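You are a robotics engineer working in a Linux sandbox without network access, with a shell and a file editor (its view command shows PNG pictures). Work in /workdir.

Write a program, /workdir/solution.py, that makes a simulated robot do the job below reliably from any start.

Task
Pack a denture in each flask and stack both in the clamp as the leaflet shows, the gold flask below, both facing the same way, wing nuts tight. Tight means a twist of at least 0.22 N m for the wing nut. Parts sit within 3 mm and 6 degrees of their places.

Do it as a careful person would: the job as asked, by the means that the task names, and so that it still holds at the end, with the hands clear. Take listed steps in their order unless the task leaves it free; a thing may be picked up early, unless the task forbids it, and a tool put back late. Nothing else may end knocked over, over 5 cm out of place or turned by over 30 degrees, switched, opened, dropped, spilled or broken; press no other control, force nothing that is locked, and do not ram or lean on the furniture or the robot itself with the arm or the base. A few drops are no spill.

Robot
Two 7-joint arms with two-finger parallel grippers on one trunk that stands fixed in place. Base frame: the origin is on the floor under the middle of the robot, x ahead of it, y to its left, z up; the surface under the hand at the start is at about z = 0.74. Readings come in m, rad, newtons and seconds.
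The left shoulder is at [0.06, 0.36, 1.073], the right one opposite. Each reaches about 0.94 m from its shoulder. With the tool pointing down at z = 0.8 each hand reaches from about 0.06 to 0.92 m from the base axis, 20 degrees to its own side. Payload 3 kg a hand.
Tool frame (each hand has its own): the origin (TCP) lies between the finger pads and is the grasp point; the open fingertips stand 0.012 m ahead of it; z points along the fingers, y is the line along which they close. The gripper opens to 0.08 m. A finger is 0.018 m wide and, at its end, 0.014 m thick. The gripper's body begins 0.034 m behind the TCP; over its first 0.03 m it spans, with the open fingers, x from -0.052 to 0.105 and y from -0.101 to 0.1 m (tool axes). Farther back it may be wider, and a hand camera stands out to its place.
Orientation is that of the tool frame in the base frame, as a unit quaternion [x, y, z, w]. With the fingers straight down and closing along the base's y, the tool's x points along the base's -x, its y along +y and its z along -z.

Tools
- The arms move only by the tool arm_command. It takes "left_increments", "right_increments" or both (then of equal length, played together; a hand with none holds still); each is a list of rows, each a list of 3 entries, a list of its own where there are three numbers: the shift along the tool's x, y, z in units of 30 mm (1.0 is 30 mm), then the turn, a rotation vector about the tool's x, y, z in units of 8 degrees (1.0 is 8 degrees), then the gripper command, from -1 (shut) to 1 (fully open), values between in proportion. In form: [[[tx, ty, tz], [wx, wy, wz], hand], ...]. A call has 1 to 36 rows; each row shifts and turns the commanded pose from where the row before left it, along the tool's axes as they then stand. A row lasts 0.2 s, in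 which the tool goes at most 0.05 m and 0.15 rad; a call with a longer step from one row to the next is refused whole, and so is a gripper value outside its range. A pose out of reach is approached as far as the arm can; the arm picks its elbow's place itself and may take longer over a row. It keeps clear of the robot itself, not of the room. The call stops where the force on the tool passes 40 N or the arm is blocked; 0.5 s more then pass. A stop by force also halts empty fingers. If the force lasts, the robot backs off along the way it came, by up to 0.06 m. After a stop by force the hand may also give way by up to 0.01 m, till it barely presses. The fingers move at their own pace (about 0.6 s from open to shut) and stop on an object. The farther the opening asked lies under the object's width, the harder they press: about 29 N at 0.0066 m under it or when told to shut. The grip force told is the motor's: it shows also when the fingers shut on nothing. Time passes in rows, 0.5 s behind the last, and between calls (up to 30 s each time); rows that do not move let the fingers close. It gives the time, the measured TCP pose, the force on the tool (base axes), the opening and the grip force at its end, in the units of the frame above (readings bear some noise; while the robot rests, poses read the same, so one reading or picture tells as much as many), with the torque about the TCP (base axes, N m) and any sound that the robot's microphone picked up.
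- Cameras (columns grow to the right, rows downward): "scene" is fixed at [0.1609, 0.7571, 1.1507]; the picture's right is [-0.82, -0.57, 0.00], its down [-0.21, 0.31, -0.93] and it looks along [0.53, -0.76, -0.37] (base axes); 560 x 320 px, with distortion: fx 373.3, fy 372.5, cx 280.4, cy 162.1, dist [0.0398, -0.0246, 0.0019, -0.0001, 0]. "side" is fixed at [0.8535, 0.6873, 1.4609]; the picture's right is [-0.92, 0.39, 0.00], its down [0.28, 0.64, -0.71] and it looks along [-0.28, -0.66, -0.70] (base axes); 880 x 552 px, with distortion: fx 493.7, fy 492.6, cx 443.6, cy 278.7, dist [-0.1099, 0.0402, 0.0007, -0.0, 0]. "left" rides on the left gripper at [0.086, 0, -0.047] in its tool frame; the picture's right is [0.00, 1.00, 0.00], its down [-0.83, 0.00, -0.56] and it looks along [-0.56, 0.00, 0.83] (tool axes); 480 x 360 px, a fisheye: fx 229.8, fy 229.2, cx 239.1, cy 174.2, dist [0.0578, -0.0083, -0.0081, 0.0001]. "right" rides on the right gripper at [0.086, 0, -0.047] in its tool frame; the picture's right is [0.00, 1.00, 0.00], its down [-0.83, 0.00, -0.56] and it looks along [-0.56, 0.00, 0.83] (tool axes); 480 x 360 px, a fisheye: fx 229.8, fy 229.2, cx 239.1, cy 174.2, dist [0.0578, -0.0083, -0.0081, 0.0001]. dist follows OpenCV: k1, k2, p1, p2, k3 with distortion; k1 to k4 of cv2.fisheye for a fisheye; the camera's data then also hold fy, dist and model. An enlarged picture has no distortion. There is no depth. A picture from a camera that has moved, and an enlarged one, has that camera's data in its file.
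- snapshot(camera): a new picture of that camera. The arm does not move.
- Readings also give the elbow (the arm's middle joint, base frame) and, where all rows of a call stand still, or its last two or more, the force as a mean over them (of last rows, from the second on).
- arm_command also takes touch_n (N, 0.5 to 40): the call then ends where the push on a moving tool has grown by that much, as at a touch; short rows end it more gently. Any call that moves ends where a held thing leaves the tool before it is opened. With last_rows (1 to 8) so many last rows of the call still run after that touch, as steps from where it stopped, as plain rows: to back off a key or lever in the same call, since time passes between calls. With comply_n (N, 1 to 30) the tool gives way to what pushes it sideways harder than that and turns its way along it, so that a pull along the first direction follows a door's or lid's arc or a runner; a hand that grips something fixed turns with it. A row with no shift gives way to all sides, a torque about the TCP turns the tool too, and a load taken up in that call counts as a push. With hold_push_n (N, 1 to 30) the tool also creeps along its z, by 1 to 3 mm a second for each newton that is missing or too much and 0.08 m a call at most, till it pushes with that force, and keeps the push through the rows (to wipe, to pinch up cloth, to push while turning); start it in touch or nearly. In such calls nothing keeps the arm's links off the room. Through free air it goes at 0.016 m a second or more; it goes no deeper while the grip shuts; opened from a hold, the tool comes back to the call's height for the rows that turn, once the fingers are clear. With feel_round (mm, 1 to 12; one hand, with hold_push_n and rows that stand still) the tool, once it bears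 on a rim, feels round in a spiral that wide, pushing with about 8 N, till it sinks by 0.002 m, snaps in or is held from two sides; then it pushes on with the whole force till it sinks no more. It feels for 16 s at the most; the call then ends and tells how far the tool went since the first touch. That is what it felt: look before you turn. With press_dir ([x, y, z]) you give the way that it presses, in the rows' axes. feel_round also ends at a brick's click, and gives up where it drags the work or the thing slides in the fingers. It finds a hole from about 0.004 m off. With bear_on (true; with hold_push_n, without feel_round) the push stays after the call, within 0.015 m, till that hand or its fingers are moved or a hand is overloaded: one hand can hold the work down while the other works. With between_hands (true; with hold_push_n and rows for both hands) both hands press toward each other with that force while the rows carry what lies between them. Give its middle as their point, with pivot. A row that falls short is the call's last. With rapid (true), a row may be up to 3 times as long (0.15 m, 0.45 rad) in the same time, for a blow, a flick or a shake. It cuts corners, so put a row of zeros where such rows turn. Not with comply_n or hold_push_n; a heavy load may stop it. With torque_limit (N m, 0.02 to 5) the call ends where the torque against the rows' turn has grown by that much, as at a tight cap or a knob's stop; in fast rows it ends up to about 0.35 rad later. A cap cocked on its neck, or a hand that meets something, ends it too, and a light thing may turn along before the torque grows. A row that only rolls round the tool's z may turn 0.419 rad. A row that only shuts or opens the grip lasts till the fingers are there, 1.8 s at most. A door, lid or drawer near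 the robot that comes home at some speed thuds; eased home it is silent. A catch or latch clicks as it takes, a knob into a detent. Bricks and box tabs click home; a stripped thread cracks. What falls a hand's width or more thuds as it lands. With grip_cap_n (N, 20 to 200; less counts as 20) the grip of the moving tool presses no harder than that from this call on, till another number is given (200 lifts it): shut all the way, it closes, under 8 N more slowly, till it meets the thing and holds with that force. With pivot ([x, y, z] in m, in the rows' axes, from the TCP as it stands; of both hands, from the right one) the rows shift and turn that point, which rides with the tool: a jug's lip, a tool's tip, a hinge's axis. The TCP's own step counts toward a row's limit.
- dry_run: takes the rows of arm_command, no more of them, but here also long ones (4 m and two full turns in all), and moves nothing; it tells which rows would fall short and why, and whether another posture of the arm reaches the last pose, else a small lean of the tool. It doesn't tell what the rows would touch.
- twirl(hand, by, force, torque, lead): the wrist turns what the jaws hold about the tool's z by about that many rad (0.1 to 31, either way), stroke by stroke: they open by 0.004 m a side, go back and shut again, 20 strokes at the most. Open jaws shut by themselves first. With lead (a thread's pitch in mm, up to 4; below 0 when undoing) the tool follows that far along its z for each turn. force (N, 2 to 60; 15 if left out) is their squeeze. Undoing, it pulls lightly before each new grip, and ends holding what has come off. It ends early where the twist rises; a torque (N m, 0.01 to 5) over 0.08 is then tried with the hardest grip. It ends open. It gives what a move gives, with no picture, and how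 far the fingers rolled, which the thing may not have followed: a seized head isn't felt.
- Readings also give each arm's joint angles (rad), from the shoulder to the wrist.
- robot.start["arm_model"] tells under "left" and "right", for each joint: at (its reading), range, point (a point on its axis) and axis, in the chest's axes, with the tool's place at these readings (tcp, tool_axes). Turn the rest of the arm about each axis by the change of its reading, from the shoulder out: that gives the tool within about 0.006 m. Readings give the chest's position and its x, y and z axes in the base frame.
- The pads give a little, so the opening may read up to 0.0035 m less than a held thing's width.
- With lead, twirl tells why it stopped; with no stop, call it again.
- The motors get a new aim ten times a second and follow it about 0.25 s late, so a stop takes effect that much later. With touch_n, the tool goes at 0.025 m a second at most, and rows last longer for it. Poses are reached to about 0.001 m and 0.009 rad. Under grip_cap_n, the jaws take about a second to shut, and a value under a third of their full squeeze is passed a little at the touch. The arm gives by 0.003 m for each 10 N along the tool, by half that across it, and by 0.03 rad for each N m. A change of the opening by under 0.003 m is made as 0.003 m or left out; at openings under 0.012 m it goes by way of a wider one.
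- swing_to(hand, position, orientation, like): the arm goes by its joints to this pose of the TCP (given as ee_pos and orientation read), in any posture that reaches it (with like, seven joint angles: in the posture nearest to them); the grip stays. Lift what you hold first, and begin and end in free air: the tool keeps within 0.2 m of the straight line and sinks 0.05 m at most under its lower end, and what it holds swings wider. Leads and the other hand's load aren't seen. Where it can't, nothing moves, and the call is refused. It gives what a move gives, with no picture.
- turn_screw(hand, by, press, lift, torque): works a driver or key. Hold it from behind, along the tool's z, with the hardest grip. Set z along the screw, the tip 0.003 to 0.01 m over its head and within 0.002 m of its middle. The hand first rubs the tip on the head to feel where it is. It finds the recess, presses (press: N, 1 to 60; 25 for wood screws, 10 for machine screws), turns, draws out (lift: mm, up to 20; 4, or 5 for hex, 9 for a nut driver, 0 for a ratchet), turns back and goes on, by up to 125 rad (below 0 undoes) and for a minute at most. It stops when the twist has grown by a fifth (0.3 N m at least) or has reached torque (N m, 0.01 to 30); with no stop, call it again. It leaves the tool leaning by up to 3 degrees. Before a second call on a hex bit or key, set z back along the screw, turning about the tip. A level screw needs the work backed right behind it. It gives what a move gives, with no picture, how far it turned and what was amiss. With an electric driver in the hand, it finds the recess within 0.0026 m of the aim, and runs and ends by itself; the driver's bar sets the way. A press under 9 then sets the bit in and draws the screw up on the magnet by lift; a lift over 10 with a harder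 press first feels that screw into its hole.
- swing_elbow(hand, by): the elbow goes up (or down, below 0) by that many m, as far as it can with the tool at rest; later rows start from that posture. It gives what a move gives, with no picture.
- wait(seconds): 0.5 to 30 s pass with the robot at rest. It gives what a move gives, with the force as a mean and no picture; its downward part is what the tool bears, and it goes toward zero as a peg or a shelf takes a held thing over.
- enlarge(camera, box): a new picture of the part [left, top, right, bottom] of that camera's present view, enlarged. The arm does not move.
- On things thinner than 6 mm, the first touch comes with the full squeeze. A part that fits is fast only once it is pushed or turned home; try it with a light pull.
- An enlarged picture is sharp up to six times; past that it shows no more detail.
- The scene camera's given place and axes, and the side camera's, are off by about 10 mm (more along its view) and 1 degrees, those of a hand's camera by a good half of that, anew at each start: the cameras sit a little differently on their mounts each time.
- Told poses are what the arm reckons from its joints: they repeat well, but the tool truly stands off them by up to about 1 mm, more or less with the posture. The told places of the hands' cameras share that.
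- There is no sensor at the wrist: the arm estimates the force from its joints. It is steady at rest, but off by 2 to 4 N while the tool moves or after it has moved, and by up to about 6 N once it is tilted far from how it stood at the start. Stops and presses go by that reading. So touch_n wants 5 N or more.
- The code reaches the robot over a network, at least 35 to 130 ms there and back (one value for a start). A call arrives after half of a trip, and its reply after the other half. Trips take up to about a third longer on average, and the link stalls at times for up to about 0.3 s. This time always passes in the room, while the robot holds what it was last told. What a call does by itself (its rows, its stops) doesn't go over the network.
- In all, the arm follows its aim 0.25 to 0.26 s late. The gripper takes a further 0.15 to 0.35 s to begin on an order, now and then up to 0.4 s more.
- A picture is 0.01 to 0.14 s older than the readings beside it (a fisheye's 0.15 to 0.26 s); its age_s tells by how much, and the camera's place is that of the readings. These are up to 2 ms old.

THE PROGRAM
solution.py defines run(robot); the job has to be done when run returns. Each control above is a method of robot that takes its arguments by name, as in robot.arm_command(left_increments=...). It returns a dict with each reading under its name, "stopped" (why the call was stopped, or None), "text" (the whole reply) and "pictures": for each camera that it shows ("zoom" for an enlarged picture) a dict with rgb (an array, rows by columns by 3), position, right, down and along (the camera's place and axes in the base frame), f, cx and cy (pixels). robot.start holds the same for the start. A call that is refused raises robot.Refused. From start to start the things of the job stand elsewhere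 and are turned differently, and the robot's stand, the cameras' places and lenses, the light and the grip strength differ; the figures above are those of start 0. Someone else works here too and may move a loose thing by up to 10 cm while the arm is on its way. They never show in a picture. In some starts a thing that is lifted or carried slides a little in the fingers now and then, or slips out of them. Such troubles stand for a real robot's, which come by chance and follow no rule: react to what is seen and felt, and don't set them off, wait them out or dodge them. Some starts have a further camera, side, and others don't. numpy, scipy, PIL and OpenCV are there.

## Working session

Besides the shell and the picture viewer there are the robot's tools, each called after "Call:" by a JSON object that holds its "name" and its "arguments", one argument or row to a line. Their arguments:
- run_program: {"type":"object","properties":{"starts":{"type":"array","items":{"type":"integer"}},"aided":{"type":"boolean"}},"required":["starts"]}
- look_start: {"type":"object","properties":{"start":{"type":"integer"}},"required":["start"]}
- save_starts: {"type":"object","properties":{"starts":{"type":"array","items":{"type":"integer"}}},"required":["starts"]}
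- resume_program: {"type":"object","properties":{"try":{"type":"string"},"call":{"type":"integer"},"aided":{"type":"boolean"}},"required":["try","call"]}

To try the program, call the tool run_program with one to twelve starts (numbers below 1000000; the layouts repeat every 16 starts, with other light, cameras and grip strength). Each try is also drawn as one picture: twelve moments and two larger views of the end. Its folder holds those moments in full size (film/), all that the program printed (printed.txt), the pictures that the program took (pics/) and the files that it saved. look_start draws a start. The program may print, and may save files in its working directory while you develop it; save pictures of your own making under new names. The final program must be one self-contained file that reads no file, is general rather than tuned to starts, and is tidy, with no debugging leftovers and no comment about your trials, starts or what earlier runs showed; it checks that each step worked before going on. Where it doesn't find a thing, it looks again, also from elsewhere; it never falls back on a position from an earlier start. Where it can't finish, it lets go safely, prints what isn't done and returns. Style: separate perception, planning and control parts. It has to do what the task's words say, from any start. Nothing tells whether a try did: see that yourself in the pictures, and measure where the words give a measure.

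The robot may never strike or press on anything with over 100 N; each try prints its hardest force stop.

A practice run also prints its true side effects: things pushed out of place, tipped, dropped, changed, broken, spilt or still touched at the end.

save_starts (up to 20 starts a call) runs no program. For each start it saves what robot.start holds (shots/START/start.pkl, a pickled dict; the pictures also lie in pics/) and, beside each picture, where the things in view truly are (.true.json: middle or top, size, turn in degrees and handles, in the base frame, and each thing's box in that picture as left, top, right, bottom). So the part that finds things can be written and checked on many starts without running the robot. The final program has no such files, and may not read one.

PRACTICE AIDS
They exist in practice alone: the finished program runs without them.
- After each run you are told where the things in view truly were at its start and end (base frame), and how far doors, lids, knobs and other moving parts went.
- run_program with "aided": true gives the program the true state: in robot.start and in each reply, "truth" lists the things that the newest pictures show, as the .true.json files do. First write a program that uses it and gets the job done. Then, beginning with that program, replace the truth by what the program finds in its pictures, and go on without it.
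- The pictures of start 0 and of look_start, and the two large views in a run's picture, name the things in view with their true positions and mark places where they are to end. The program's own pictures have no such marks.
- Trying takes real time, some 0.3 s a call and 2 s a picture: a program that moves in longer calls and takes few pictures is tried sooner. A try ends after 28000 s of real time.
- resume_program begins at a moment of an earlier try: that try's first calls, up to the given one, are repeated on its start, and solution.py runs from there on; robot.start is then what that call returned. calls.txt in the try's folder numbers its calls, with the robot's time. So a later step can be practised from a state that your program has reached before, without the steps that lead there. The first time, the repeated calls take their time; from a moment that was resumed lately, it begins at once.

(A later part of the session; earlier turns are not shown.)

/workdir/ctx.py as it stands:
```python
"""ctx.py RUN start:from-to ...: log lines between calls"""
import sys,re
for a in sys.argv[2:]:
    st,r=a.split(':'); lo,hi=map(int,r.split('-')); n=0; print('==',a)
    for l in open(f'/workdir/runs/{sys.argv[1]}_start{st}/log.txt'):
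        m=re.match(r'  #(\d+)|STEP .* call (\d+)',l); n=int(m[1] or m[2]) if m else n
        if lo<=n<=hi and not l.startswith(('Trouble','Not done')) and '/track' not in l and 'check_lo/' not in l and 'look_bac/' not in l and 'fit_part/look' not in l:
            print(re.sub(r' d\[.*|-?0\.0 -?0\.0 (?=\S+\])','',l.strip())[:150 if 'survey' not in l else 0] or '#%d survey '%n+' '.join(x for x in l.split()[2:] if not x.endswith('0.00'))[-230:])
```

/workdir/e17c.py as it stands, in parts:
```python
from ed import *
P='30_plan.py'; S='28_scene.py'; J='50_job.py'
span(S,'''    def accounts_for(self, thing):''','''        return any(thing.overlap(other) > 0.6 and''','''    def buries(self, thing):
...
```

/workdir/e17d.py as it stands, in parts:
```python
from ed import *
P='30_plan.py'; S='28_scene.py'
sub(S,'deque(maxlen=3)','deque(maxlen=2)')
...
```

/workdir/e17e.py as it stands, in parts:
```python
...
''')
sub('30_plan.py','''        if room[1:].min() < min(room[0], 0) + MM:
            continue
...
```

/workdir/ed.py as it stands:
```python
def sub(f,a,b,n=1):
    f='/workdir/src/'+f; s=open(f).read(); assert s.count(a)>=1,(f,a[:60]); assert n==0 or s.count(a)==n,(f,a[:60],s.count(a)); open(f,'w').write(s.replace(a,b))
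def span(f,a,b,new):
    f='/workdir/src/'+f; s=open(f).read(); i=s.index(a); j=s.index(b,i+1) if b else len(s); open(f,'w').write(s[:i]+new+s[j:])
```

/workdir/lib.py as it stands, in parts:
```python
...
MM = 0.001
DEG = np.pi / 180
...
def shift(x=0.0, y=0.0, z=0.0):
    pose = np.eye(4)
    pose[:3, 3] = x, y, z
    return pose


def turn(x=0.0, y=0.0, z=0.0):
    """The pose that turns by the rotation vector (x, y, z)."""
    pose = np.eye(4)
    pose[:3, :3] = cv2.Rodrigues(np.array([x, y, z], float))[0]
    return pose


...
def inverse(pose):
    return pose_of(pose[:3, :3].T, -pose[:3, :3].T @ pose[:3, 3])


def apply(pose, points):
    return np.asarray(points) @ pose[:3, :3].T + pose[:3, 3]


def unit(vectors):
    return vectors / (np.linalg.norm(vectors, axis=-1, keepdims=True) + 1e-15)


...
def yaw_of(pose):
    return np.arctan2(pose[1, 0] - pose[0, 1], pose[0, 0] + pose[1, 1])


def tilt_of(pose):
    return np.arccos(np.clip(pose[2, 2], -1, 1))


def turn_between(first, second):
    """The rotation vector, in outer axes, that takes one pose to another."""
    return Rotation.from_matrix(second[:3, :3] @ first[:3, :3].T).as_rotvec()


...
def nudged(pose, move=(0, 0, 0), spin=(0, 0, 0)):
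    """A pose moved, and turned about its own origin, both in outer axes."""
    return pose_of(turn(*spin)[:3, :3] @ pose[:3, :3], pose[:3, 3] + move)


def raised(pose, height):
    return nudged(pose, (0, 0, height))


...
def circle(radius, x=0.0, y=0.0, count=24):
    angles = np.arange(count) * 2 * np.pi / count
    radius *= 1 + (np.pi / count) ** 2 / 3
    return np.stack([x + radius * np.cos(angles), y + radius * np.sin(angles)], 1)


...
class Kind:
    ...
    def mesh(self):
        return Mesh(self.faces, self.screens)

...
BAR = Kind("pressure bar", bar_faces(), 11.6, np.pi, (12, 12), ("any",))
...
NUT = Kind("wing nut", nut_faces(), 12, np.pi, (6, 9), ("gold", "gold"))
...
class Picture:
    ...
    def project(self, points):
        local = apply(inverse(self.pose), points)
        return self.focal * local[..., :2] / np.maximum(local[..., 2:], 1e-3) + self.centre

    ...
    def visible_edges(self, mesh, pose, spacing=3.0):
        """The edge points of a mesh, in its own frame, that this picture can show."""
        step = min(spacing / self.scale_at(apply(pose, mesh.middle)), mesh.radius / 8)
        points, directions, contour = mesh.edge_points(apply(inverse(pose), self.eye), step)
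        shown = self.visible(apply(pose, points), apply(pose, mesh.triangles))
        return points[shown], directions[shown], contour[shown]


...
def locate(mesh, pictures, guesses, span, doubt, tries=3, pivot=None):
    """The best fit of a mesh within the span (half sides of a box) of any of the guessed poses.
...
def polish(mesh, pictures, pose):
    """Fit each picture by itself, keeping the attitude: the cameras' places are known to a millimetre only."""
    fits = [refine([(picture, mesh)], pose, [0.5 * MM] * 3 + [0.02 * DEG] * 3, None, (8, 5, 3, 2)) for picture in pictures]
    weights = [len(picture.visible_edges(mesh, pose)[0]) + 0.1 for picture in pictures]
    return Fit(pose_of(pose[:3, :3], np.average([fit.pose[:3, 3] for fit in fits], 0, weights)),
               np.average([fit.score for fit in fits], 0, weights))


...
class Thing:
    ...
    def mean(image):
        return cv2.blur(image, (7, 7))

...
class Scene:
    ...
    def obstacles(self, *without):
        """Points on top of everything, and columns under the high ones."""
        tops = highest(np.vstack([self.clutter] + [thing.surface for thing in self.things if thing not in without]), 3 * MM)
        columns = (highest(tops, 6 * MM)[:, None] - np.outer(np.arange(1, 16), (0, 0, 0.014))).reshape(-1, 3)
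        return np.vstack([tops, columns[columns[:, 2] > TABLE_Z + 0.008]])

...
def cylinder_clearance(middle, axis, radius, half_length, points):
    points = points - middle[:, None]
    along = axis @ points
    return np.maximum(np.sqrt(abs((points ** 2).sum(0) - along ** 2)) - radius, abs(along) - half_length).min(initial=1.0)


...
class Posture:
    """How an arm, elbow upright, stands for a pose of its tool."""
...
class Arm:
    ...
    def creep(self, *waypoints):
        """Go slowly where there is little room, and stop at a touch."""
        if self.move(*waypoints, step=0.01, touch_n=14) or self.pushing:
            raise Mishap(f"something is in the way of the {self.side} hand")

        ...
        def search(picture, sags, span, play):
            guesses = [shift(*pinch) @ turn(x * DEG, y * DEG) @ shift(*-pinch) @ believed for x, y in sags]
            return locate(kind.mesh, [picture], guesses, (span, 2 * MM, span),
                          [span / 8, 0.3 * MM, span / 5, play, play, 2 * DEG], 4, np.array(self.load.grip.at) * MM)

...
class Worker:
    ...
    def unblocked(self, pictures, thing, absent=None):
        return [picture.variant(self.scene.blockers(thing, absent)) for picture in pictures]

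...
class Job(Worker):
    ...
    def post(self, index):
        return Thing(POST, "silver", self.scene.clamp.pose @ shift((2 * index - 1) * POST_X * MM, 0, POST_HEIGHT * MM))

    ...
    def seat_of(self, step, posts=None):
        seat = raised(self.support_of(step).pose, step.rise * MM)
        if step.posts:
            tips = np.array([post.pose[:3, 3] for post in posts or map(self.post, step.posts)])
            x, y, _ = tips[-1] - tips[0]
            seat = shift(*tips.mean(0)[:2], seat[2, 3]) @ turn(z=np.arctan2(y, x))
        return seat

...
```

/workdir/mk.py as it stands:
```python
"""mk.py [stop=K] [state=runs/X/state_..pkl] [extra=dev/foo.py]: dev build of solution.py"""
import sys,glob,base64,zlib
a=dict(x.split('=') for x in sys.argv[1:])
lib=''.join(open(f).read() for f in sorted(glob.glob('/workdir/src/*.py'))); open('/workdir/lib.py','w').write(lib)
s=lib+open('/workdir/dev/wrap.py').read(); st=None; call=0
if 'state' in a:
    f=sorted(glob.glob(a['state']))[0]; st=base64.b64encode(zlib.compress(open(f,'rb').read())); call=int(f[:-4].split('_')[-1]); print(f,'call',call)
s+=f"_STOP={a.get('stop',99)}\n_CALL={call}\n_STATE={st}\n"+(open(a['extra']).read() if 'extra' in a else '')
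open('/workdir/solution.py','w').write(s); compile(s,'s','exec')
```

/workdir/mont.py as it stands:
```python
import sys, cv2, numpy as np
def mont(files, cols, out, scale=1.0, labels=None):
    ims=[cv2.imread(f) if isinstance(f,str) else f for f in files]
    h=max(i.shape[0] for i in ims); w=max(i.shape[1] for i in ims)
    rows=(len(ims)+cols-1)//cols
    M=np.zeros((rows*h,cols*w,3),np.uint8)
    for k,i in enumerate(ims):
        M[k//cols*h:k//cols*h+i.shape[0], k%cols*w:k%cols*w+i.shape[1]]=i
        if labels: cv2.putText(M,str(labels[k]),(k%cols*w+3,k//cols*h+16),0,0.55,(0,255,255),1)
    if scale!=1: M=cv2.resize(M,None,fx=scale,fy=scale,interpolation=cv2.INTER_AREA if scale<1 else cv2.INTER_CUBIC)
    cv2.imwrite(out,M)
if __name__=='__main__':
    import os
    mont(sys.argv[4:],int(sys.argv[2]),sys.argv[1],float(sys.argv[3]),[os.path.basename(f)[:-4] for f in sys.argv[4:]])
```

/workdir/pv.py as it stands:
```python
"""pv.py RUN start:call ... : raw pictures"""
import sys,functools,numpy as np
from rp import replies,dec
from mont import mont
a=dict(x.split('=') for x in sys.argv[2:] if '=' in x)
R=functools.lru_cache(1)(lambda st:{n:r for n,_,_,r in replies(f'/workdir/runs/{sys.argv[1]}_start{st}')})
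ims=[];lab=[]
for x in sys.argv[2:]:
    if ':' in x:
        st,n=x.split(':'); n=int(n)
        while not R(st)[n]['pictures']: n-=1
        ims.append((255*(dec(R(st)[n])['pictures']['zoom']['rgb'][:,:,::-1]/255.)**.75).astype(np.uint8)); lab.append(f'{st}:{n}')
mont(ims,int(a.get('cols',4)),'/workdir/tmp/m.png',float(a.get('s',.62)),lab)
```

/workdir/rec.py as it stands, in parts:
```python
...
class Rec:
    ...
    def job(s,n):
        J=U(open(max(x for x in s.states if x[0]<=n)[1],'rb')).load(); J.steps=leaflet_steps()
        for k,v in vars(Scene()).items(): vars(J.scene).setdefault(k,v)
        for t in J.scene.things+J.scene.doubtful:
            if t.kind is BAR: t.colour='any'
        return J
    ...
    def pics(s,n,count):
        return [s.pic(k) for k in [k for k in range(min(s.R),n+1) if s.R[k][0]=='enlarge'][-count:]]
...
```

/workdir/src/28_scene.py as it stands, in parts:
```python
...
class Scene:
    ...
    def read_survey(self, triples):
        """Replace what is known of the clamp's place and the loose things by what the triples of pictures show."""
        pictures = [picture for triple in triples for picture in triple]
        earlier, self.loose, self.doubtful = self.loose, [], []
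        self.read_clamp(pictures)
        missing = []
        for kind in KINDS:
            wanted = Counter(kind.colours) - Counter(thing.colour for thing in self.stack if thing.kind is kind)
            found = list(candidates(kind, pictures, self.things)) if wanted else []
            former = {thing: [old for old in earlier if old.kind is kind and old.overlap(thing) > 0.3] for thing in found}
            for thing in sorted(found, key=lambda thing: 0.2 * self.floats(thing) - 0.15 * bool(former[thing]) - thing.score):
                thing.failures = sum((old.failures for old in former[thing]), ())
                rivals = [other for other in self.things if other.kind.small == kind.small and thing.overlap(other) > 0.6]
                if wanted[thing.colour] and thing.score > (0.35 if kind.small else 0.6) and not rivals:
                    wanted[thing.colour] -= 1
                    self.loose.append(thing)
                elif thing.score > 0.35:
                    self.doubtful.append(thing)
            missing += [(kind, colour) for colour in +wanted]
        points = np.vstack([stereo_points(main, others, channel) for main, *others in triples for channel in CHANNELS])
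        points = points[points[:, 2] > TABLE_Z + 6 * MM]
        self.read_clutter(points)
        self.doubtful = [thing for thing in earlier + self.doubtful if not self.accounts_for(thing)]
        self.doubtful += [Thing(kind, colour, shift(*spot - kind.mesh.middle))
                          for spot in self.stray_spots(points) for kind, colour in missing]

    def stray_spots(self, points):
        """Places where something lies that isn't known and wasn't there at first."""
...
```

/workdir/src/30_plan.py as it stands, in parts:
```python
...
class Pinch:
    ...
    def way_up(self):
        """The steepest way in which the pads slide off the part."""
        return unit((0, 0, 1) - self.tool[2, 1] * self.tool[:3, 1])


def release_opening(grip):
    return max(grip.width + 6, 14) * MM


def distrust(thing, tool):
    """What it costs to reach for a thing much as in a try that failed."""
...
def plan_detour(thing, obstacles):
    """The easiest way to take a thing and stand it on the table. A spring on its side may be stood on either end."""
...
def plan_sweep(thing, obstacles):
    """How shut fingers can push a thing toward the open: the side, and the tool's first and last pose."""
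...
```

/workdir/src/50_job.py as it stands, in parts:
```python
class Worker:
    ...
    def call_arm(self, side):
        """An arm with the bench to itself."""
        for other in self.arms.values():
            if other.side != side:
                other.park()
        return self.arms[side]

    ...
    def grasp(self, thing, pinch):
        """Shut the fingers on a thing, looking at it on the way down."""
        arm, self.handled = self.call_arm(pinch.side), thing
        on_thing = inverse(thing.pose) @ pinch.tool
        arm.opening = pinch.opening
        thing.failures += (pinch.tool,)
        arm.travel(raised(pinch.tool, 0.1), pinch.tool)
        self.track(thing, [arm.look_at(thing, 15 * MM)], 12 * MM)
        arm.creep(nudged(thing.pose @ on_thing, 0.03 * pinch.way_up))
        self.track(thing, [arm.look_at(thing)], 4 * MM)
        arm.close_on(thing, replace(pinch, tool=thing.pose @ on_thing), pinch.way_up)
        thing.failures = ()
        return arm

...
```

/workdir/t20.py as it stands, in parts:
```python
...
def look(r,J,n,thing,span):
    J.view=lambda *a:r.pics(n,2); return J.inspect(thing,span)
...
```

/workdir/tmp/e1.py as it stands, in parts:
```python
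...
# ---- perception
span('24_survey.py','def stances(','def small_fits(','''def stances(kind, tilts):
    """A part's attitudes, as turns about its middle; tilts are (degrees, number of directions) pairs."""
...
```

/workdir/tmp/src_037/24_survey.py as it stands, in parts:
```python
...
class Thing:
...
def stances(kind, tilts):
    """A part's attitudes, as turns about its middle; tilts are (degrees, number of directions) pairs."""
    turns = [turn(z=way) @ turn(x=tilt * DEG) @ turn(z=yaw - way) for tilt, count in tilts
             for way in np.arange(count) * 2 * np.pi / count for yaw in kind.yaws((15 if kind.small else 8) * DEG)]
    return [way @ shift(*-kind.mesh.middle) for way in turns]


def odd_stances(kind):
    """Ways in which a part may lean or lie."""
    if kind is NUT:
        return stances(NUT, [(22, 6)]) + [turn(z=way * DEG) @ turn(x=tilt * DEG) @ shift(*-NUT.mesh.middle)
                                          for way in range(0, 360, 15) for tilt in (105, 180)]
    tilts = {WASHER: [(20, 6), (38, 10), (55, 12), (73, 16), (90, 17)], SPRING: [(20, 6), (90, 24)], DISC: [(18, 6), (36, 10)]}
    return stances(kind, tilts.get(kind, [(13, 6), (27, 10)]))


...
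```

Call:
{"name": "resume_program", "arguments": {
  "try": "041_start115",
  "call": 948
}}

```text
start 115: the program ran to its end; ended at 1412 s after 4 calls; force stops 0; side effects: none; picture: runs/042_start115/film.png
truly, at the start (base frame, m): flask clamp middle [0.511, 0.094, 0.843], turned -4.0 degrees; gold flask bottom middle [0.393, 0.23, 0.756], turned -30.0 degrees; knock-out disc middle [0.794, 0.323, 0.747], turned -10.0 degrees; plaster mould middle [0.566, 0.397, 0.754], turned 64.0 degrees; upper denture middle [0.799, 0.225, 0.748], turned -89.0 degrees; gold flask top middle [0.668, 0.228, 0.758], turned -87.0 degrees; gold flask lid middle [0.544, 0.254, 0.749], turned 49.0 degrees; silver flask bottom middle [0.503, -0.066, 0.756], turned 110.0 degrees; knock-out disc middle [0.525, -0.298, 0.747], turned 123.0 degrees; plaster mould middle [0.384, -0.238, 0.754], turned 39.0 degrees; upper denture middle [0.791, -0.148, 0.748], turned -21.0 degrees; silver flask top middle [0.661, -0.102, 0.758], turned -103.0 degrees; silver flask lid middle [0.679, -0.265, 0.749], turned -100.0 degrees; pressure bar middle [0.697, 0.065, 0.746], turned -90.0 degrees; red spring middle [0.617, -0.016, 0.751], turned 33.0 degrees; thick washer middle [0.665, 0.325, 0.743], turned 107.0 degrees
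truly, at the end (base frame, m): flask clamp middle [0.511, 0.093, 0.843], turned -5.0 degrees; gold flask bottom middle [0.511, 0.094, 0.77], turned -5.0 degrees; gold flask top middle [0.51, 0.094, 0.799], turned -5.0 degrees; gold flask lid middle [0.51, 0.094, 0.82], turned -5.0 degrees; silver flask bottom middle [0.51, 0.094, 0.838], turned -5.0 degrees; silver flask top middle [0.51, 0.094, 0.867], turned -5.0 degrees; silver flask lid middle [0.511, 0.094, 0.888], turned -4.0 degrees; pressure bar middle [0.511, 0.094, 0.896], turned -5.0 degrees; red spring middle [0.45, 0.099, 0.913], turned 17.0 degrees; thick washer middle [0.574, 0.088, 0.927], turned -148.0 degrees; red spring middle [0.573, 0.089, 0.913], turned 141.0 degrees; thick washer middle [0.45, 0.099, 0.927], turned 12.0 degrees; wing nut middle [0.573, 0.088, 0.948], turned 0.0 degrees; wing nut middle [0.485, 0.084, 0.909], turned -173.0 degrees; parts board middle [0.785, 0.065, 0.749], turned -90.0 degrees; guide pin middle [0.714, 0.446, 0.801], turned -90.0 degrees
```

```bash
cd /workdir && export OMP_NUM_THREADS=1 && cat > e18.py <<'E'
from ed import *
S='28_scene.py'
sub(S,'''                          for spot in self.stray_spots(points) for kind, colour in missing]
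''','''                          for spot in self.stray_spots(points) + self.ledges() for kind, colour in missing]

    def ledges(self):
        """Places on the fitted bar, and on the lid beside it, where a small part may have come to rest."""
        return [apply(part.pose, (x, y, BAR.height + 5 * MM)) for part in self.stack if part.kind is BAR
                for x in (-0.022, 0.022) for y in (-0.015, 0.015)]
''')
E
python e18.py && python mk.py >/dev/null && cat > t29.py <<'E'
from t20 import *
import glob,re
def frames(L,j):
    pose=L.chest; out=[]
    for p,a,q in zip(L.model['point'],L.model['axis'],j-L.model['at']):
        pose=pose@shift(*p)@turn(*a*q)@shift(*-p); out.append((apply(pose,p),pose[:3,:3]@a))
    return out
for d in sorted(glob.glob('runs/04[1]_start*')+glob.glob('runs/037_start*')+glob.glob('runs/035_start*')):
    ev=re.findall(r'#(\d+) TEXT .*the (left|right) (\w+) leant on something, up to (\d+) N',open(d+'/log.txt').read())
    ev=[e for e in ev if not d.endswith('84')]
    if not ev: continue
    try: r=Rec(int(d[5:8]),int(d.split('start')[1]))
    except Exception as e: print(d,'gone',ev); continue
    for n,side,part,N in ev:
        n=int(n); a=r.arms[side]; a.reply=r.last[n]; T=a.tool; P=Posture(side,T); J=r.job(n)
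        F=frames(a.linkage,a.joints); wrist,hinge=F[5]; fore=-F[4][1]
        out=[]
        for k in (0,1):
            tip=J.post(k).pose[:3,3]; pts=apply(inverse(T),np.array([tip-(0,0,z) for z in np.arange(0,.06,.004)])).T
            cl=[round(cylinder_clearance(*s,pts)*1000-4) for s in P.solids]
            if min(cl)<40:
                h=apply(T,P.hinge)-T[:3,3]; h=hinge*np.sign(h@hinge); v=tip-wrist
                out.append((k,cl,'back,hinge,down',(np.array([-v@fore,v@h,abs(v@np.cross(fore,h))])*1000).round()))
        print(d[5:],n,side,part,N,'dj',(a.joints-P.joints).round(2),out)
E
python t29.py
```

```text
041_start113 642 right forearm 25 dj [ 0.03 -0.   -0.04  0.    0.05 -0.   -0.03] [(0, [87, 44, -5, 12, 93], 'back,hinge,down', array([-3., 42., 49.])), (1, [116, 101, 21, 39, 139], 'back,hinge,down', array([ 41., 149.,   6.]))]
041_start113 643 right forearm 43 dj [ 0.04  0.   -0.05  0.    0.06 -0.   -0.03] [(0, [86, 43, -6, 10, 95], 'back,hinge,down', array([-2., 43., 48.])), (1, [116, 102, 22, 40, 140], 'back,hinge,down', array([ 41., 150.,   4.]))]
041_start113 644 right forearm 10 dj [ 0.04 -0.   -0.05 -0.    0.04  0.   -0.02] []
041_start119 923 right forearm 13 dj [-0.02 -0.    0.03  0.   -0.04 -0.    0.02] [(0, [106, 64, 12, 16, 75], 'back,hinge,down', array([-20.,  65.,  61.]))]
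041_start124 630 left wrist 6 dj [ 0.07  0.   -0.08 -0.01  0.06  0.04 -0.02] []
```

```bash
cd /workdir && export OMP_NUM_THREADS=1 && python ctx.py 041 119:812-1030 | grep -v "=> track\|=> check" | cut -c1-230; python pv.py 041 119:825 119:827 119:831 119:833 s=.6
```

```text
== 119:812-1030
#819 lower 3.6 F[-0.3 -1.8  1.8]
#820 STOP stopped in row 2 (left hand): it sank and bears again, or is held from two sides; the commanded pose is now th
#820 FEEL ["left joints allow a turn about the tool's z of: [1.222, -5.061]", 'the left tool went since the first touch: [-0.0015, -0.0002, -0.0014]',
#822 lower 2.5 F[-1.9  1.7 10. ]
#823 open_to 23.0 gap 23.2 N 0 F[ 1. -1.  2.] [596.8 -49.4 952.5|-0.3 1.1 179.4]
#827 => look_bac 0.22 0.30* 0.30 [600.9 -48.2 934.8|-1.6]
#827 MISHAP the wing nut doesn't show in its seat
#833 fit_anyh/fit NUT 0.27 [598.8 -51.9 933.1|14.3]
#833 fit_anyh/fit NUT 0.31 [596.8 -55.8 952.3|-2.4 52.1 -2.1]
#837 fit_anyh/fit NUT 0.33 [597.2 -50.3 746.8|80.2]
#837 fit_anyh/fit NUT 0.42 [597.3 -48.7 757.2|-25.1 9.2 98.9]
#912 survey 597,-51)0.95 spring(603,74)0.92 washer(596,-50)0.63 washer(603,73)0.74 board(760,-14)0.86 nut(751,-48)0.59 nut(667,438)0.37 nut(598,-49)0.84 board(885,17)0.57 board(884,55)0.57 board(883,133)0.53 board(886,-31)0.51 nut
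STEP 17 wing nut call 912 t=1310 cpu=313
#916 fit_anyh/fit NUT 0.53 [751.6 -47.2 750.3|148.9]
pick wing nut [751.1 -47.4 750.1|148.9] right lean 0 cost 2.7 ((0, 0, 16.5), 0) -> [0.0 0.0 21.3|90.0]
#923 TEXT "rn about the tool's z of: [2.967, -3.316]\nthe right forearm leant on something, up to 13 N\nchest position: [-0.0, -0.0, 1.0728]\nchest ax
#923 MISHAP something is in the way of the wing nut
#924 TEXT ' [[1.0, 0.0, -0.0001], [0.0, 1.0, 0.0], [0.0001, 0.0, 1.0]]\nheard: thud'
#928 fit_anyh/fit NUT 0.81 [750.6 -47.7 749.7|148.9]
#1002 survey (603,74)0.92 washer(597,-50)0.63 washer(603,74)0.74 board(760,-14)0.86 nut(608,-117)0.73 nut(751,-48)0.56 nut(667,438)0.37 board(884,52)0.52 board(885,19)0.49 board(882,144)0.49 board(885,-34)0.47 nut(666,437)0.41 nut
STEP 17 wing nut call 1002 t=1422 cpu=340
#1006 fit_anyh/fit NUT 0.21 [608.7 -113.7 735.9|13.5]
#1006 fit_anyh/fit NUT 0.66 [606.2 -107.8 748.6|7.7 -56.1 173.1]
pick wing nut [606.3 -107.7 749.2|7.7 -56.1 173.1] right lean 49 cost 18.7 ((0, 0, 16.5), 0) -> [6.1 0.0 19.1|-43.9 0.0 90.0]
#1015 open_to 0.0 gap 35.0 N 24 F[ 0. -1.  2.] [608.8 -125.8 756.9|-5.9 41.9 81.7]
#1023 lower -0.2 F[2.  1.2 0.9]
#1024 open_to 42.2 gap 42.1 N 0 F[2. 1. 1.] [419.7 20.2 763.3|-26.6 -0.1 179.8]
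```

View /workdir/tmp/m.png

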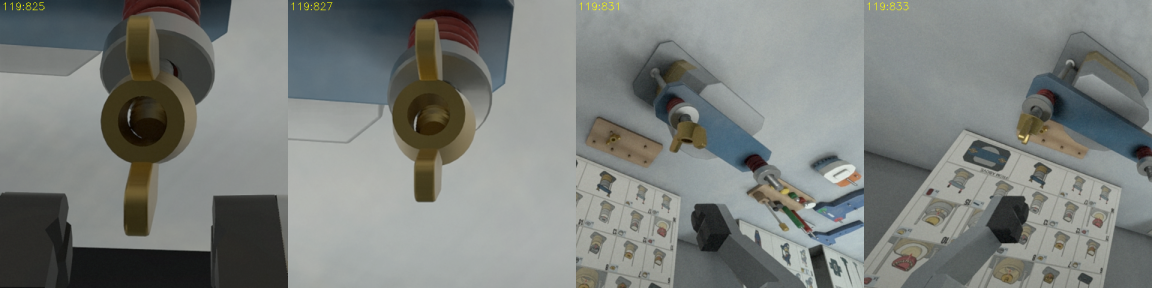

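```bash
cd /workdir && export OMP_NUM_THREADS=1 && python ctx.py 041 119:795-823 | cut -c1-150; cat > t30.py <<'E'
from t20 import *
from mont import mont
r=Rec(41,119); J=r.job(827); sc=J.scene; step=J.step; seat=J.seat_of(step); print(seat[:3,3])
t=min([t for t in sc.loose if t.kind is NUT],key=lambda t:-t.score); t.pose=seat
ims=[]
for n in (827,833):
    P=J.unblocked(r.pics(n,2),t); res=[]
    for dz in range(-4,16,3):
        for yaw in (0,45,90,135):
            f=locate(NUT.mesh,P,[shift(.597,-.05,seat[2,3]+dz*MM)@turn(z=(yaw+k)*DEG) for k in (-15,0,15)],[5*MM,5*MM,2*MM],FREE_DOUBT); f=polish(NUT.mesh,P,f.pose); res.append((f.score,dz,f.pose))
    res.sort(key=lambda x:-x[0])
    for s,dz,p in res[:3]: print(n,round(s,2),dz,p[:3,3]*1000,round(tilt_of(p)/DEG),round(yaw_of(p)/DEG))
    p=res[0][2]
    for pic in P:
        im=pic.rgb[...,::-1].copy(); e=pic.visible_edges(NUT.mesh,p)[0]; uv=pic.project(apply(p,e))
        for u in uv: cv2.circle(im,tuple(u.round().astype(int).tolist()),1,(0,255,0),-1)
        if n==833: c=uv.mean(0).astype(int); im=cv2.resize(im[max(c[1]-60,0):c[1]+60,max(c[0]-60,0):c[0]+60],(480,480))
        ims.append(im)
mont(ims,4,'/workdir/tmp/m.png',.65,list('abcd'))
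E
python t30.py
```

```text
== 119:795-823
#795 fit_anyh/fit NUT 0.85 [798.4 212.4 740.2|137.6]
pick wing nut [798.4 212.4 740.0|137.6] left lean 0 cost 2.2 ((0, 0, 5), 90) -> [0.0 0.0 12.8|-180.0]
#797 => track 0.84* 0.84 [798.9 211.6 740.8|137.6]
#799 => track 0.81* 0.80 [798.0 212.3 741.1|137.4]
#803 open_to 0.0 gap 16.1 N 24 F[ 1. -2.  0.] [798.5 212.2 752.4|0.2 -0.1 42.5]
#806 => check_lo 0.65 0.71* [0.5 0.3 11.7|-0.1 -1.1 -180.0]
#806 => check_lo 0.65 0.71* [0.5 0.3 11.7|-0.1 -1.1 -180.0]
#812 => track 0.59* 0.60 [597.5 -49.0 946.1|86.2]
#814 => check_lo 0.70* 0.70 [0.4 0.2 11.8|-0.0 -1.1 179.8]
#814 => check_lo 0.70* 0.70 [0.4 0.2 11.8|-0.0 -1.1 179.8]
#819 lower 3.6 F[-0.3 -1.8  1.8]
#820 STOP stopped in row 2 (left hand): it sank and bears again, or is held from two sides; the commanded pose is now th
#820 FEEL ["left joints allow a turn about the tool's z of: [1.222, -5.061]", 'the left tool went since the first touch: [-0.0015, -0.0002, -0.0014]',
#822 lower 2.5 F[-1.9  1.7 10. ]
#823 open_to 23.0 gap 23.2 N 0 F[ 1. -1.  2.] [596.8 -49.4 952.5|-0.3 1.1 179.4]
[ 0.597 -0.05   0.938]
827 0.31 -1 [603.176 -48.643 938.763] 4 -1
827 0.29 -4 [602.034 -48.77  936.045] 2 -2
827 0.29 2 [604.916 -48.832 940.121] 1 -2
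833 0.31 -4 [599.713 -51.673 930.73 ] 4 13
833 0.27 8 [597.122 -48.319 947.374] 15 118
833 0.26 -4 [597.211 -53.132 930.924] 10 28
```

View /workdir/tmp/m.png

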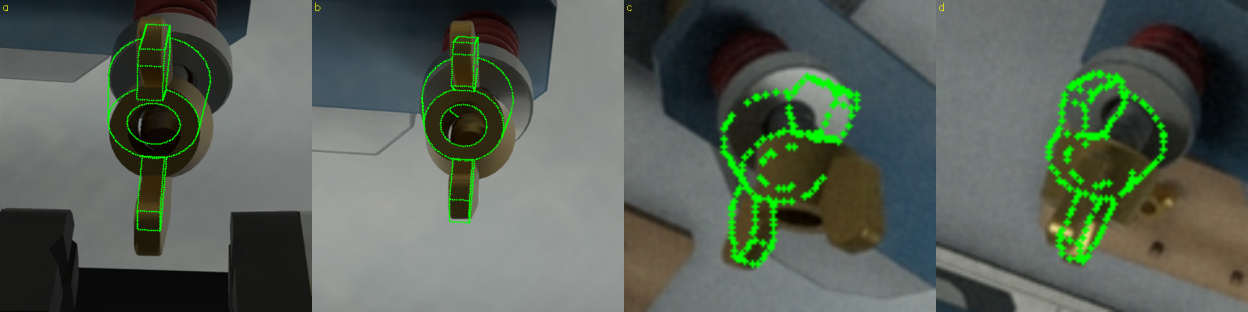

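```bash
cd /workdir && export OMP_NUM_THREADS=1 && cat > t31.py <<'E'
import glob,re,collections
D=collections.defaultdict(list)
for f in sorted(glob.glob('runs/0[34][157]_start*/log.txt')):
    kind=None; seq=[]
    for l in open(f):
        m=re.match(r'STEP \d+ (.*) call',l)
        if m: kind=m[1]; seq=[]
        if 'pick ' in l: seq=[]
        m=re.search(r'#(\d+) lower (\S+) F\[\s*\S+\s+\S+\s+(\S+?)\s*\]',l)
        if m: seq.append((float(m[2]),float(m[3])))
        m=re.search(r'#(\d+) => look_bac .*?(\S+)\* .*?\[\S+ \S+ (\S+)\|(\S+) (\S+)',l)
        if m and seq: D[kind].append((seq[-1],len(seq),float(m[2]),float(m[3]),round((float(m[4])**2+float(m[5])**2)**.5),f[5:-8]+'#'+m[1]))
import numpy as np
for k,v in D.items(): print(k,len(v),np.percentile([x[0][0] for x in v],[0,5,50,90,97,100]).round(1))
for x in sorted(D['wing nut'])[-14:]: print(x)
print(np.percentile([x[3] for x in D['wing nut']],[0,5,50,95,100]))
E
python t31.py; python ctx.py 041 127:1370-1400 | cut -c1-140
```

```text
flask bottom 96 [-1.2 -0.6  0.1  0.8  1.   1.8]
knock-out disc 97 [-2.2 -1.2 -0.1  0.4  0.7  1.4]
plaster mould 95 [0.2 0.5 1.  1.6 1.9 2.7]
denture 96 [0.2 0.5 1.2 1.6 2.1 2.6]
flask top 96 [-1.3 -0.9 -0.1  0.4  0.7  1.3]
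flask lid 93 [-1.8 -1.  -0.1  0.5  0.7  1.4]
pressure bar 46 [-0.5 -0.3  0.2  0.8  2.4  2.5]
spring 91 [-0.4  0.   0.7  1.2  1.5  1.8]
washer 90 [-0.4  0.   0.7  1.3  1.9  2.4]
wing nut 89 [-1.7 -0.7  0.3  0.8  1.9  2.5]
((0.8, 4.8), 1, 0.76, 938.3, 0, '035_start66#975')
((0.8, 4.8), 2, 0.81, 937.8, 0, '041_start113#947')
((0.8, 5.5), 1, 0.76, 937.8, 0, '035_start70#767')
((0.8, 5.6), 1, 0.78, 937.8, 0, '037_start89#1106')
((0.8, 6.2), 1, 0.78, 938.3, 0, '035_start82#891')
((0.8, 6.6), 1, 0.77, 938.4, 0, '037_start81#750')
((0.9, 6.3), 1, 0.79, 938.2, 0, '031_start54#874')
((1.2, 5.3), 2, 0.38, 937.8, 0, '037_start91#785')
((1.3, 7.7), 1, 0.79, 939.0, 0, '041_start116#923')
((1.4, 7.6), 2, 0.81, 939.1, 0, '031_start62#702')
((1.8, 10.1), 1, 0.8, 938.6, 0, '035_start98#766')
((2.0, 7.8), 1, 0.78, 939.0, 0, '041_start124#898')
((2.5, 10.0), 1, 0.79, 939.6, 0, '041_start124#864')
((2.5, 10.0), 2, 0.3, 934.8, 0, '041_start119#827')
[934.8  937.34 938.   938.8  939.6 ]
== 127:1370-1400
#1371 stroke/face_nut NUT 0.81 [656.6 88.3 932.1|-0.2 0.2 -159.1]
#1374 open_to 0.0 gap 14.9 N 43 F[0. 1. 1.] [656.3 87.7 947.5|-0.4 0.1 -20.6]
#1376 open_to 48.0 gap 47.9 N 0 F[1. 1. 1.] [656.5 88.2 946.7|-0.5 0.1 159.6]
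#1376 stroke False 5.0 [656.6 88.0 931.4|20.7]
#1381 stroke/face_nut NUT 0.32 [653.0 -37.5 931.7|0.1 -0.4 -153.0]
#1381 MISHAP the wing nut isn't on its post
```

```bash
cd /workdir && export OMP_NUM_THREADS=1 && grep -E "track/|stroke/face|stroke |MISHAP|leant|STEP 1[5-9]" runs/041_start127/log.txt | grep -E "CLAMP|POST|face_nut|stroke |MISHAP|leant|STEP" | sed -E 's/ d\[.*//' | cut -c1-110 | awk '/CLAMP/{print;next} /STEP 15/{p=1} p' | tail -62
```

```text
  #1239 stroke False 18.0 [652.9 -36.9 936.8|0.0 0.0 -163.4]
  #1240 stroke/face_nut NUT 0.69 [652.6 -36.4 936.7|-0.1 0.1 -162.0]
  #1244 stroke False 18.0 [652.9 -36.9 936.0|0.0 0.0 17.9]
  #1245 stroke/face_nut NUT 0.74 [652.6 -36.4 936.0|-0.1 0.2 17.5]
  #1249 stroke False 18.0 [652.9 -36.9 935.4|0.0 0.0 -162.9]
  #1250 stroke/face_nut NUT 0.73 [652.7 -36.4 935.4|-0.1 0.2 -162.9]
  #1255 stroke False 18.0 [652.9 -36.9 934.8|0.0 0.0 17.3]
  #1256 stroke/face_nut NUT 0.72 [652.6 -36.4 934.9|-0.0 0.0 18.2]
  #1260 stroke False 18.0 [652.9 -36.9 934.3|0.0 0.0 -162.0]
  #1261 stroke/face_nut NUT 0.73 [652.7 -36.4 934.2|0.0 0.0 -161.7]
  #1265 stroke False 18.0 [652.9 -36.9 933.6|0.0 0.0 18.2]
  #1266 stroke/face_nut NUT 0.76 [652.7 -36.4 933.4|-0.0 0.1 16.7]
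  #1272 stroke False 18.0 [652.9 -36.9 932.8|0.0 0.0 -163.5]
  #1277 stroke/face_nut NUT 0.83 [656.6 87.7 939.2|-0.3 -0.2 0.9]
  #1283 stroke False 18.0 [656.6 88.0 938.6|0.0 0.0 -161.6]
  #1284 stroke/face_nut NUT 0.75 [656.3 87.6 938.2|-0.2 -0.1 -161.2]
  #1291 stroke False 18.0 [656.6 88.0 937.6|0.0 0.0 18.3]
  #1292 stroke/face_nut NUT 0.74 [656.3 87.7 937.4|-0.1 0.1 18.7]
  #1296 stroke False 18.0 [656.6 88.0 936.8|0.0 0.0 -161.8]
  #1297 stroke/face_nut NUT 0.73 [656.3 87.6 937.1|-0.2 -0.2 -161.6]
  #1302 stroke False 18.0 [656.6 88.0 936.5|0.0 0.0 18.1]
  #1303 stroke/face_nut NUT 0.71 [656.4 87.6 936.2|-0.2 -0.1 18.2]
  #1307 stroke False 18.0 [656.6 88.0 935.6|0.0 0.0 -162.2]
  #1308 stroke/face_nut NUT 0.69 [656.3 87.7 935.6|-0.2 -0.2 -161.6]
  #1312 stroke False 18.0 [656.6 88.0 935.0|0.0 0.0 18.1]
  #1313 stroke/face_nut NUT 0.70 [656.3 87.8 935.1|-0.1 -0.2 18.0]
  #1318 stroke False 18.0 [656.6 88.0 934.5|0.0 0.0 -162.3]
  #1319 stroke/face_nut NUT 0.69 [656.3 87.8 934.2|-0.2 -0.2 -161.8]
  #1323 stroke False 18.0 [656.6 88.0 933.6|0.0 0.0 18.0]
  #1324 stroke/face_nut NUT 0.70 [656.3 87.8 933.5|-0.0 -0.1 18.1]
  #1331 stroke False 18.0 [656.6 88.0 932.9|0.0 0.0 -162.0]
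  #1332 stroke/face_nut NUT 0.71 [656.3 87.9 933.1|-0.2 -0.1 -162.3]
  #1336 stroke False 18.0 [656.6 88.0 932.4|0.0 0.0 17.5]
  #1341 stroke/face_nut NUT 0.78 [652.9 -36.5 933.7|-0.1 -0.1 -162.6]
  #1346 stroke False 5.0 [652.9 -36.9 933.1|0.0 0.0 17.5]
  #1351 stroke/face_nut NUT 0.79 [656.7 87.8 933.4|-0.1 0.1 15.8]
  #1356 stroke False 5.0 [656.6 88.0 932.7|0.0 0.0 -159.2]
  #1361 stroke/face_nut NUT 0.77 [652.8 -36.3 933.8|-0.1 0.2 17.6]
  #1366 stroke False 5.0 [652.9 -36.9 933.2|0.0 0.0 -162.3]
  #1371 stroke/face_nut NUT 0.81 [656.6 88.3 932.1|-0.2 0.2 -159.1]
  #1376 stroke False 5.0 [656.6 88.0 931.4|0.0 0.0 20.7]
  #1381 stroke/face_nut NUT 0.32 [653.0 -37.5 931.7|0.1 -0.4 -153.0]
  #1381 MISHAP the wing nut isn't on its post
STEP 19 tighten call 1455 t=2260
  #1459 stroke/face_nut NUT 0.79 [653.8 -36.1 932.9|-0.3 0.1 -161.9]
  #1465 stroke False 18.0 [654.0 -36.4 932.2|0.0 0.0 17.7]
  #1466 stroke/face_nut NUT 0.70 [653.7 -36.3 931.5|-0.4 0.1 17.3]
  #1471 stroke True 5.0 [654.0 -36.4 931.0|0.0 0.0 -141.4]
  #1476 stroke/face_nut NUT 0.86 [656.7 88.1 931.8|-0.3 -0.3 21.1]
  #1482 stroke True 5.0 [656.6 88.5 931.5|0.0 0.0 -78.0]
  #1486 stroke/face_nut NUT 0.85 [653.5 -35.7 930.0|0.0 0.2 -110.8]
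  #1491 stroke True 1.8 [654.0 -36.4 929.9|0.0 0.0 -147.0]
  #1496 stroke/face_nut NUT 0.81 [655.6 88.0 932.6|0.0 -0.3 -48.1]
  #1502 stroke False 1.8 [656.6 88.5 932.4|0.0 0.0 -111.7]
  #1506 stroke/face_nut NUT 0.80 [653.6 -35.8 929.9|-0.0 0.2 -114.5]
  #1511 stroke False 1.8 [654.0 -36.4 929.7|0.0 0.0 -167.4]
  #1516 stroke/face_nut NUT 0.83 [657.0 88.1 931.9|0.1 -0.4 -80.8]
  #1521 stroke True 1.8 [656.6 88.5 931.7|0.0 0.0 -142.8]
  #1525 stroke/face_nut NUT 0.82 [654.0 -35.8 931.5|0.3 0.4 -133.7]
  #1530 stroke True 1.8 [654.0 -36.4 931.3|0.0 0.0 -174.3]
  #1534 stroke/face_nut NUT 0.86 [656.3 88.5 930.1|-0.1 -0.2 -111.2]
  #1540 stroke True 1.8 [656.6 88.5 930.0|0.0 0.0 -147.1]
```

```bash
cd /workdir && export OMP_NUM_THREADS=1 && cat > e18b.py <<'E'
from ed import *
sub('24_survey.py','''        return stances(NUT, [(22, 6)]) + [turn(z=way * DEG) @ turn(x=tilt * DEG) @ shift(*-NUT.mesh.middle)
                                          for way in range(0, 360, 15) for tilt in (105, 180)]''',
'''        return stances(NUT, [(20, 6), (42, 10)]) + [turn(z=way * DEG) @ turn(x=tilt * DEG) @ shift(*-NUT.mesh.middle)
                                                    for way in range(0, 360, 15) for tilt in (105, 180)]''')
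sub('30_plan.py','''        return unit((0, 0, 1) - self.tool[2, 1] * self.tool[:3, 1])
''','''        return unit((0, 0, 1) - self.tool[2, 1] * self.tool[:3, 1])

    def following(self, pose):
        """The same pinch of a part found in a slightly different pose. The tool keeps its lean, and so its room."""
        planned, at = self.tool @ self.held, np.array(self.grip.at) * MM
        tool = shift(*apply(pose, at)) @ turn(z=turn_between(planned, pose)[2]) @ shift(*-apply(planned, at)) @ self.tool
        return replace(self, tool=tool, held=inverse(tool) @ pose)
''')
J='50_job.py'
sub(J,'''        on_thing = inverse(thing.pose) @ pinch.tool
''','')
sub(J,'''        arm.creep(nudged(thing.pose @ on_thing, 0.03 * pinch.way_up))''','''        arm.creep(nudged(pinch.following(thing.pose).tool, 0.03 * pinch.way_up))''')
sub(J,'''replace(pinch, tool=thing.pose @ on_thing), pinch.way_up)''','''pinch.following(thing.pose), pinch.way_up)''')
E
python e18b.py && python mk.py >/dev/null; sed -n '/^def pinches/,/^def plan_pinch/p' src/30_plan.py | tail -12; cat > t32.py <<'E'
from t20 import *
r=Rec(41,119); J=r.job(827); sc=J.scene; step=J.step; seat=J.seat_of(step)
t=min([t for t in sc.loose if t.kind is NUT],key=lambda t:-t.score); t.pose=raised(seat,.015); t0=time.time()
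print(look(r,J,833,t,.03),t.pose[:3,3],tilt_of(t.pose)/DEG,t.score,time.time()-t0); print(d(plan_detour(t,sc.obstacles(t))))
r=Rec(41,115); J=r.job(1022); sc=J.scene
for spot in sc.ledges():
    t=Thing(NUT,'gold',shift(*spot-NUT.mesh.middle)); ok=look(r,J,944,t,.03); print(spot,ok,t.middle,round(tilt_of(t.pose)/DEG),round(t.score,2), ok and d(plan_detour(t,sc.obstacles(t))))
E
python t32.py
```

```text
        for depth, aside in itertools.product(depths, np.array(offsets) * MM):
            room = depth - (PAD_HALF_WIDTH - aside) * abs(rise_x) - (grip.width / 2 + 17) * MM * abs(rise_y)
            cover = min(room / -rise_z + 1.5 * MM * abs(rise_x), 12 * MM)
            hold = cover + (grip.height - grip.width / 2 * np.sin(abs(skew) * DEG)) * MM
            if hold > 1.5 * MM:
                reach = shift(aside * np.copysign(1, rise_x), 0, cover - PAD_TIP)
                for side, (slack, extra) in itertools.product(sides, slacks):
                    yield Pinch(side, grip, tool @ reach, inverse(square @ turn(y=lean * DEG) @ reach),
                                max(grip.width + slack, 14) * MM, awkward + abs(aside) * 100 + 12 * MM / hold + extra)


def plan_pinch(thing, obstacles, onward, square=False):
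True [ 0.596 -0.05   0.942] 41.86127637317323 0.6755609701498795 6.303561687469482
('right', np.float64(2.4), 32, (0, 0, 5), 90)
[0.534 0.107 0.907] False [0.534 0.107 0.907] 0 0.0 False
[0.532 0.077 0.907] False [0.532 0.077 0.907] 0 0.0 False
[0.49  0.111 0.907] True [0.485 0.085 0.909] 99 0.64 None
[0.488 0.081 0.907] True [0.485 0.085 0.909] 98 0.64 None
```

```bash
cd /workdir && export OMP_NUM_THREADS=1 && cat > e18c.py <<'E'
from ed import *
span('30_plan.py','    def following(','\n\ndef release_opening','''    def following(self, planned, pose):
        """The same pinch of a part found a little off its planned pose. The tool keeps its lean, and so its room."""
        at = np.array(self.grip.at) * MM
        tool = shift(*apply(pose, at)) @ turn(z=turn_between(planned, pose)[2]) @ shift(*-apply(planned, at)) @ self.tool
        return replace(self, tool=tool, held=inverse(tool) @ pose @ inverse(planned) @ self.tool @ self.held)
''')
J='50_job.py'
sub(J,'''        arm, self.handled = self.call_arm(pinch.side), thing
        arm.opening = pinch.opening''','''        arm, self.handled, planned = self.call_arm(pinch.side), thing, thing.pose
        arm.opening = pinch.opening''')
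sub(J,'pinch.following(thing.pose)','pinch.following(planned, thing.pose)',2)
E
python e18c.py && python mk.py > /dev/null && cat >> t32.py <<'E'
p=plan_sweep(t,sc.obstacles(t)); print(p and (p[0],p[1][:3,3],p[2][:3,3],p[1][:3,2],p[1][:3,1]))
E
python t32.py | tail -1; ls runs/041_start115/state_18*; python mk.py 'state=runs/041_start115/state_18_1022*'
```

```text
('left', array([0.498, 0.116, 0.921]), array([0.483, 0.08 , 0.921]), array([ 0., -0., -1.]), array([0.386, 0.923, 0.   ]))
runs/041_start115/state_18_1022.pkl
runs/041_start115/state_18_1108.pkl
runs/041_start115/state_18_1190.pkl
runs/041_start115/state_18_1272.pkl
runs/041_start115/state_18_1350.pkl
runs/041_start115/state_18_1428.pkl
runs/041_start115/state_18_1510.pkl
runs/041_start115/state_18_1592.pkl
runs/041_start115/state_18_1674.pkl
runs/041_start115/state_18_1752.pkl
runs/041_start115/state_18_868.pkl
runs/041_start115/state_18_888.pkl
runs/041_start115/state_18_1022.pkl call 1022
```

Call:
{"name": "resume_program", "arguments": {
  "try": "041_start115",
  "call": 1022
}}

```text
start 115: the program ran to its end; ended at 2669 s after 931 calls; force stops 0; side effects: none; picture: runs/043_start115/film.png
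truly, at the start (base frame, m): flask clamp middle [0.511, 0.094, 0.843], turned -4.0 degrees; gold flask bottom middle [0.393, 0.23, 0.756], turned -30.0 degrees; knock-out disc middle [0.794, 0.323, 0.747], turned -10.0 degrees; plaster mould middle [0.566, 0.397, 0.754], turned 64.0 degrees; upper denture middle [0.799, 0.225, 0.748], turned -89.0 degrees; gold flask top middle [0.668, 0.228, 0.758], turned -87.0 degrees; gold flask lid middle [0.544, 0.254, 0.749], turned 49.0 degrees; silver flask bottom middle [0.503, -0.066, 0.756], turned 110.0 degrees; knock-out disc middle [0.525, -0.298, 0.747], turned 123.0 degrees; plaster mould middle [0.384, -0.238, 0.754], turned 39.0 degrees; upper denture middle [0.791, -0.148, 0.748], turned -21.0 degrees; silver flask top middle [0.661, -0.102, 0.758], turned -103.0 degrees; silver flask lid middle [0.679, -0.265, 0.749], turned -100.0 degrees; pressure bar middle [0.697, 0.065, 0.746], turned -90.0 degrees; red spring middle [0.617, -0.016, 0.751], turned 33.0 degrees; thick washer middle [0.665, 0.325, 0.743], turned 107.0 degrees
truly, at the end (base frame, m): flask clamp middle [0.511, 0.093, 0.843], turned -5.0 degrees; gold flask bottom middle [0.511, 0.094, 0.77], turned -5.0 degrees; gold flask top middle [0.51, 0.094, 0.799], turned -5.0 degrees; gold flask lid middle [0.51, 0.094, 0.82], turned -5.0 degrees; silver flask bottom middle [0.51, 0.094, 0.838], turned -5.0 degrees; silver flask top middle [0.51, 0.094, 0.867], turned -5.0 degrees; silver flask lid middle [0.511, 0.094, 0.888], turned -4.0 degrees; pressure bar middle [0.511, 0.094, 0.896], turned -5.0 degrees; red spring middle [0.45, 0.099, 0.913], turned 17.0 degrees; thick washer middle [0.574, 0.088, 0.927], turned -148.0 degrees; red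 spring middle [0.573, 0.089, 0.913], turned 141.0 degrees; thick washer middle [0.45, 0.099, 0.927], turned 12.0 degrees; wing nut middle [0.573, 0.088, 0.948], turned 0.0 degrees; wing nut middle [0.485, 0.084, 0.909], turned -173.0 degrees; guide pin middle [0.714, 0.446, 0.801], turned -90.0 degrees; green post middle [0.714, 0.572, 0.789], turned -90.0 degrees
Trouble: no wing nut in sight.
```

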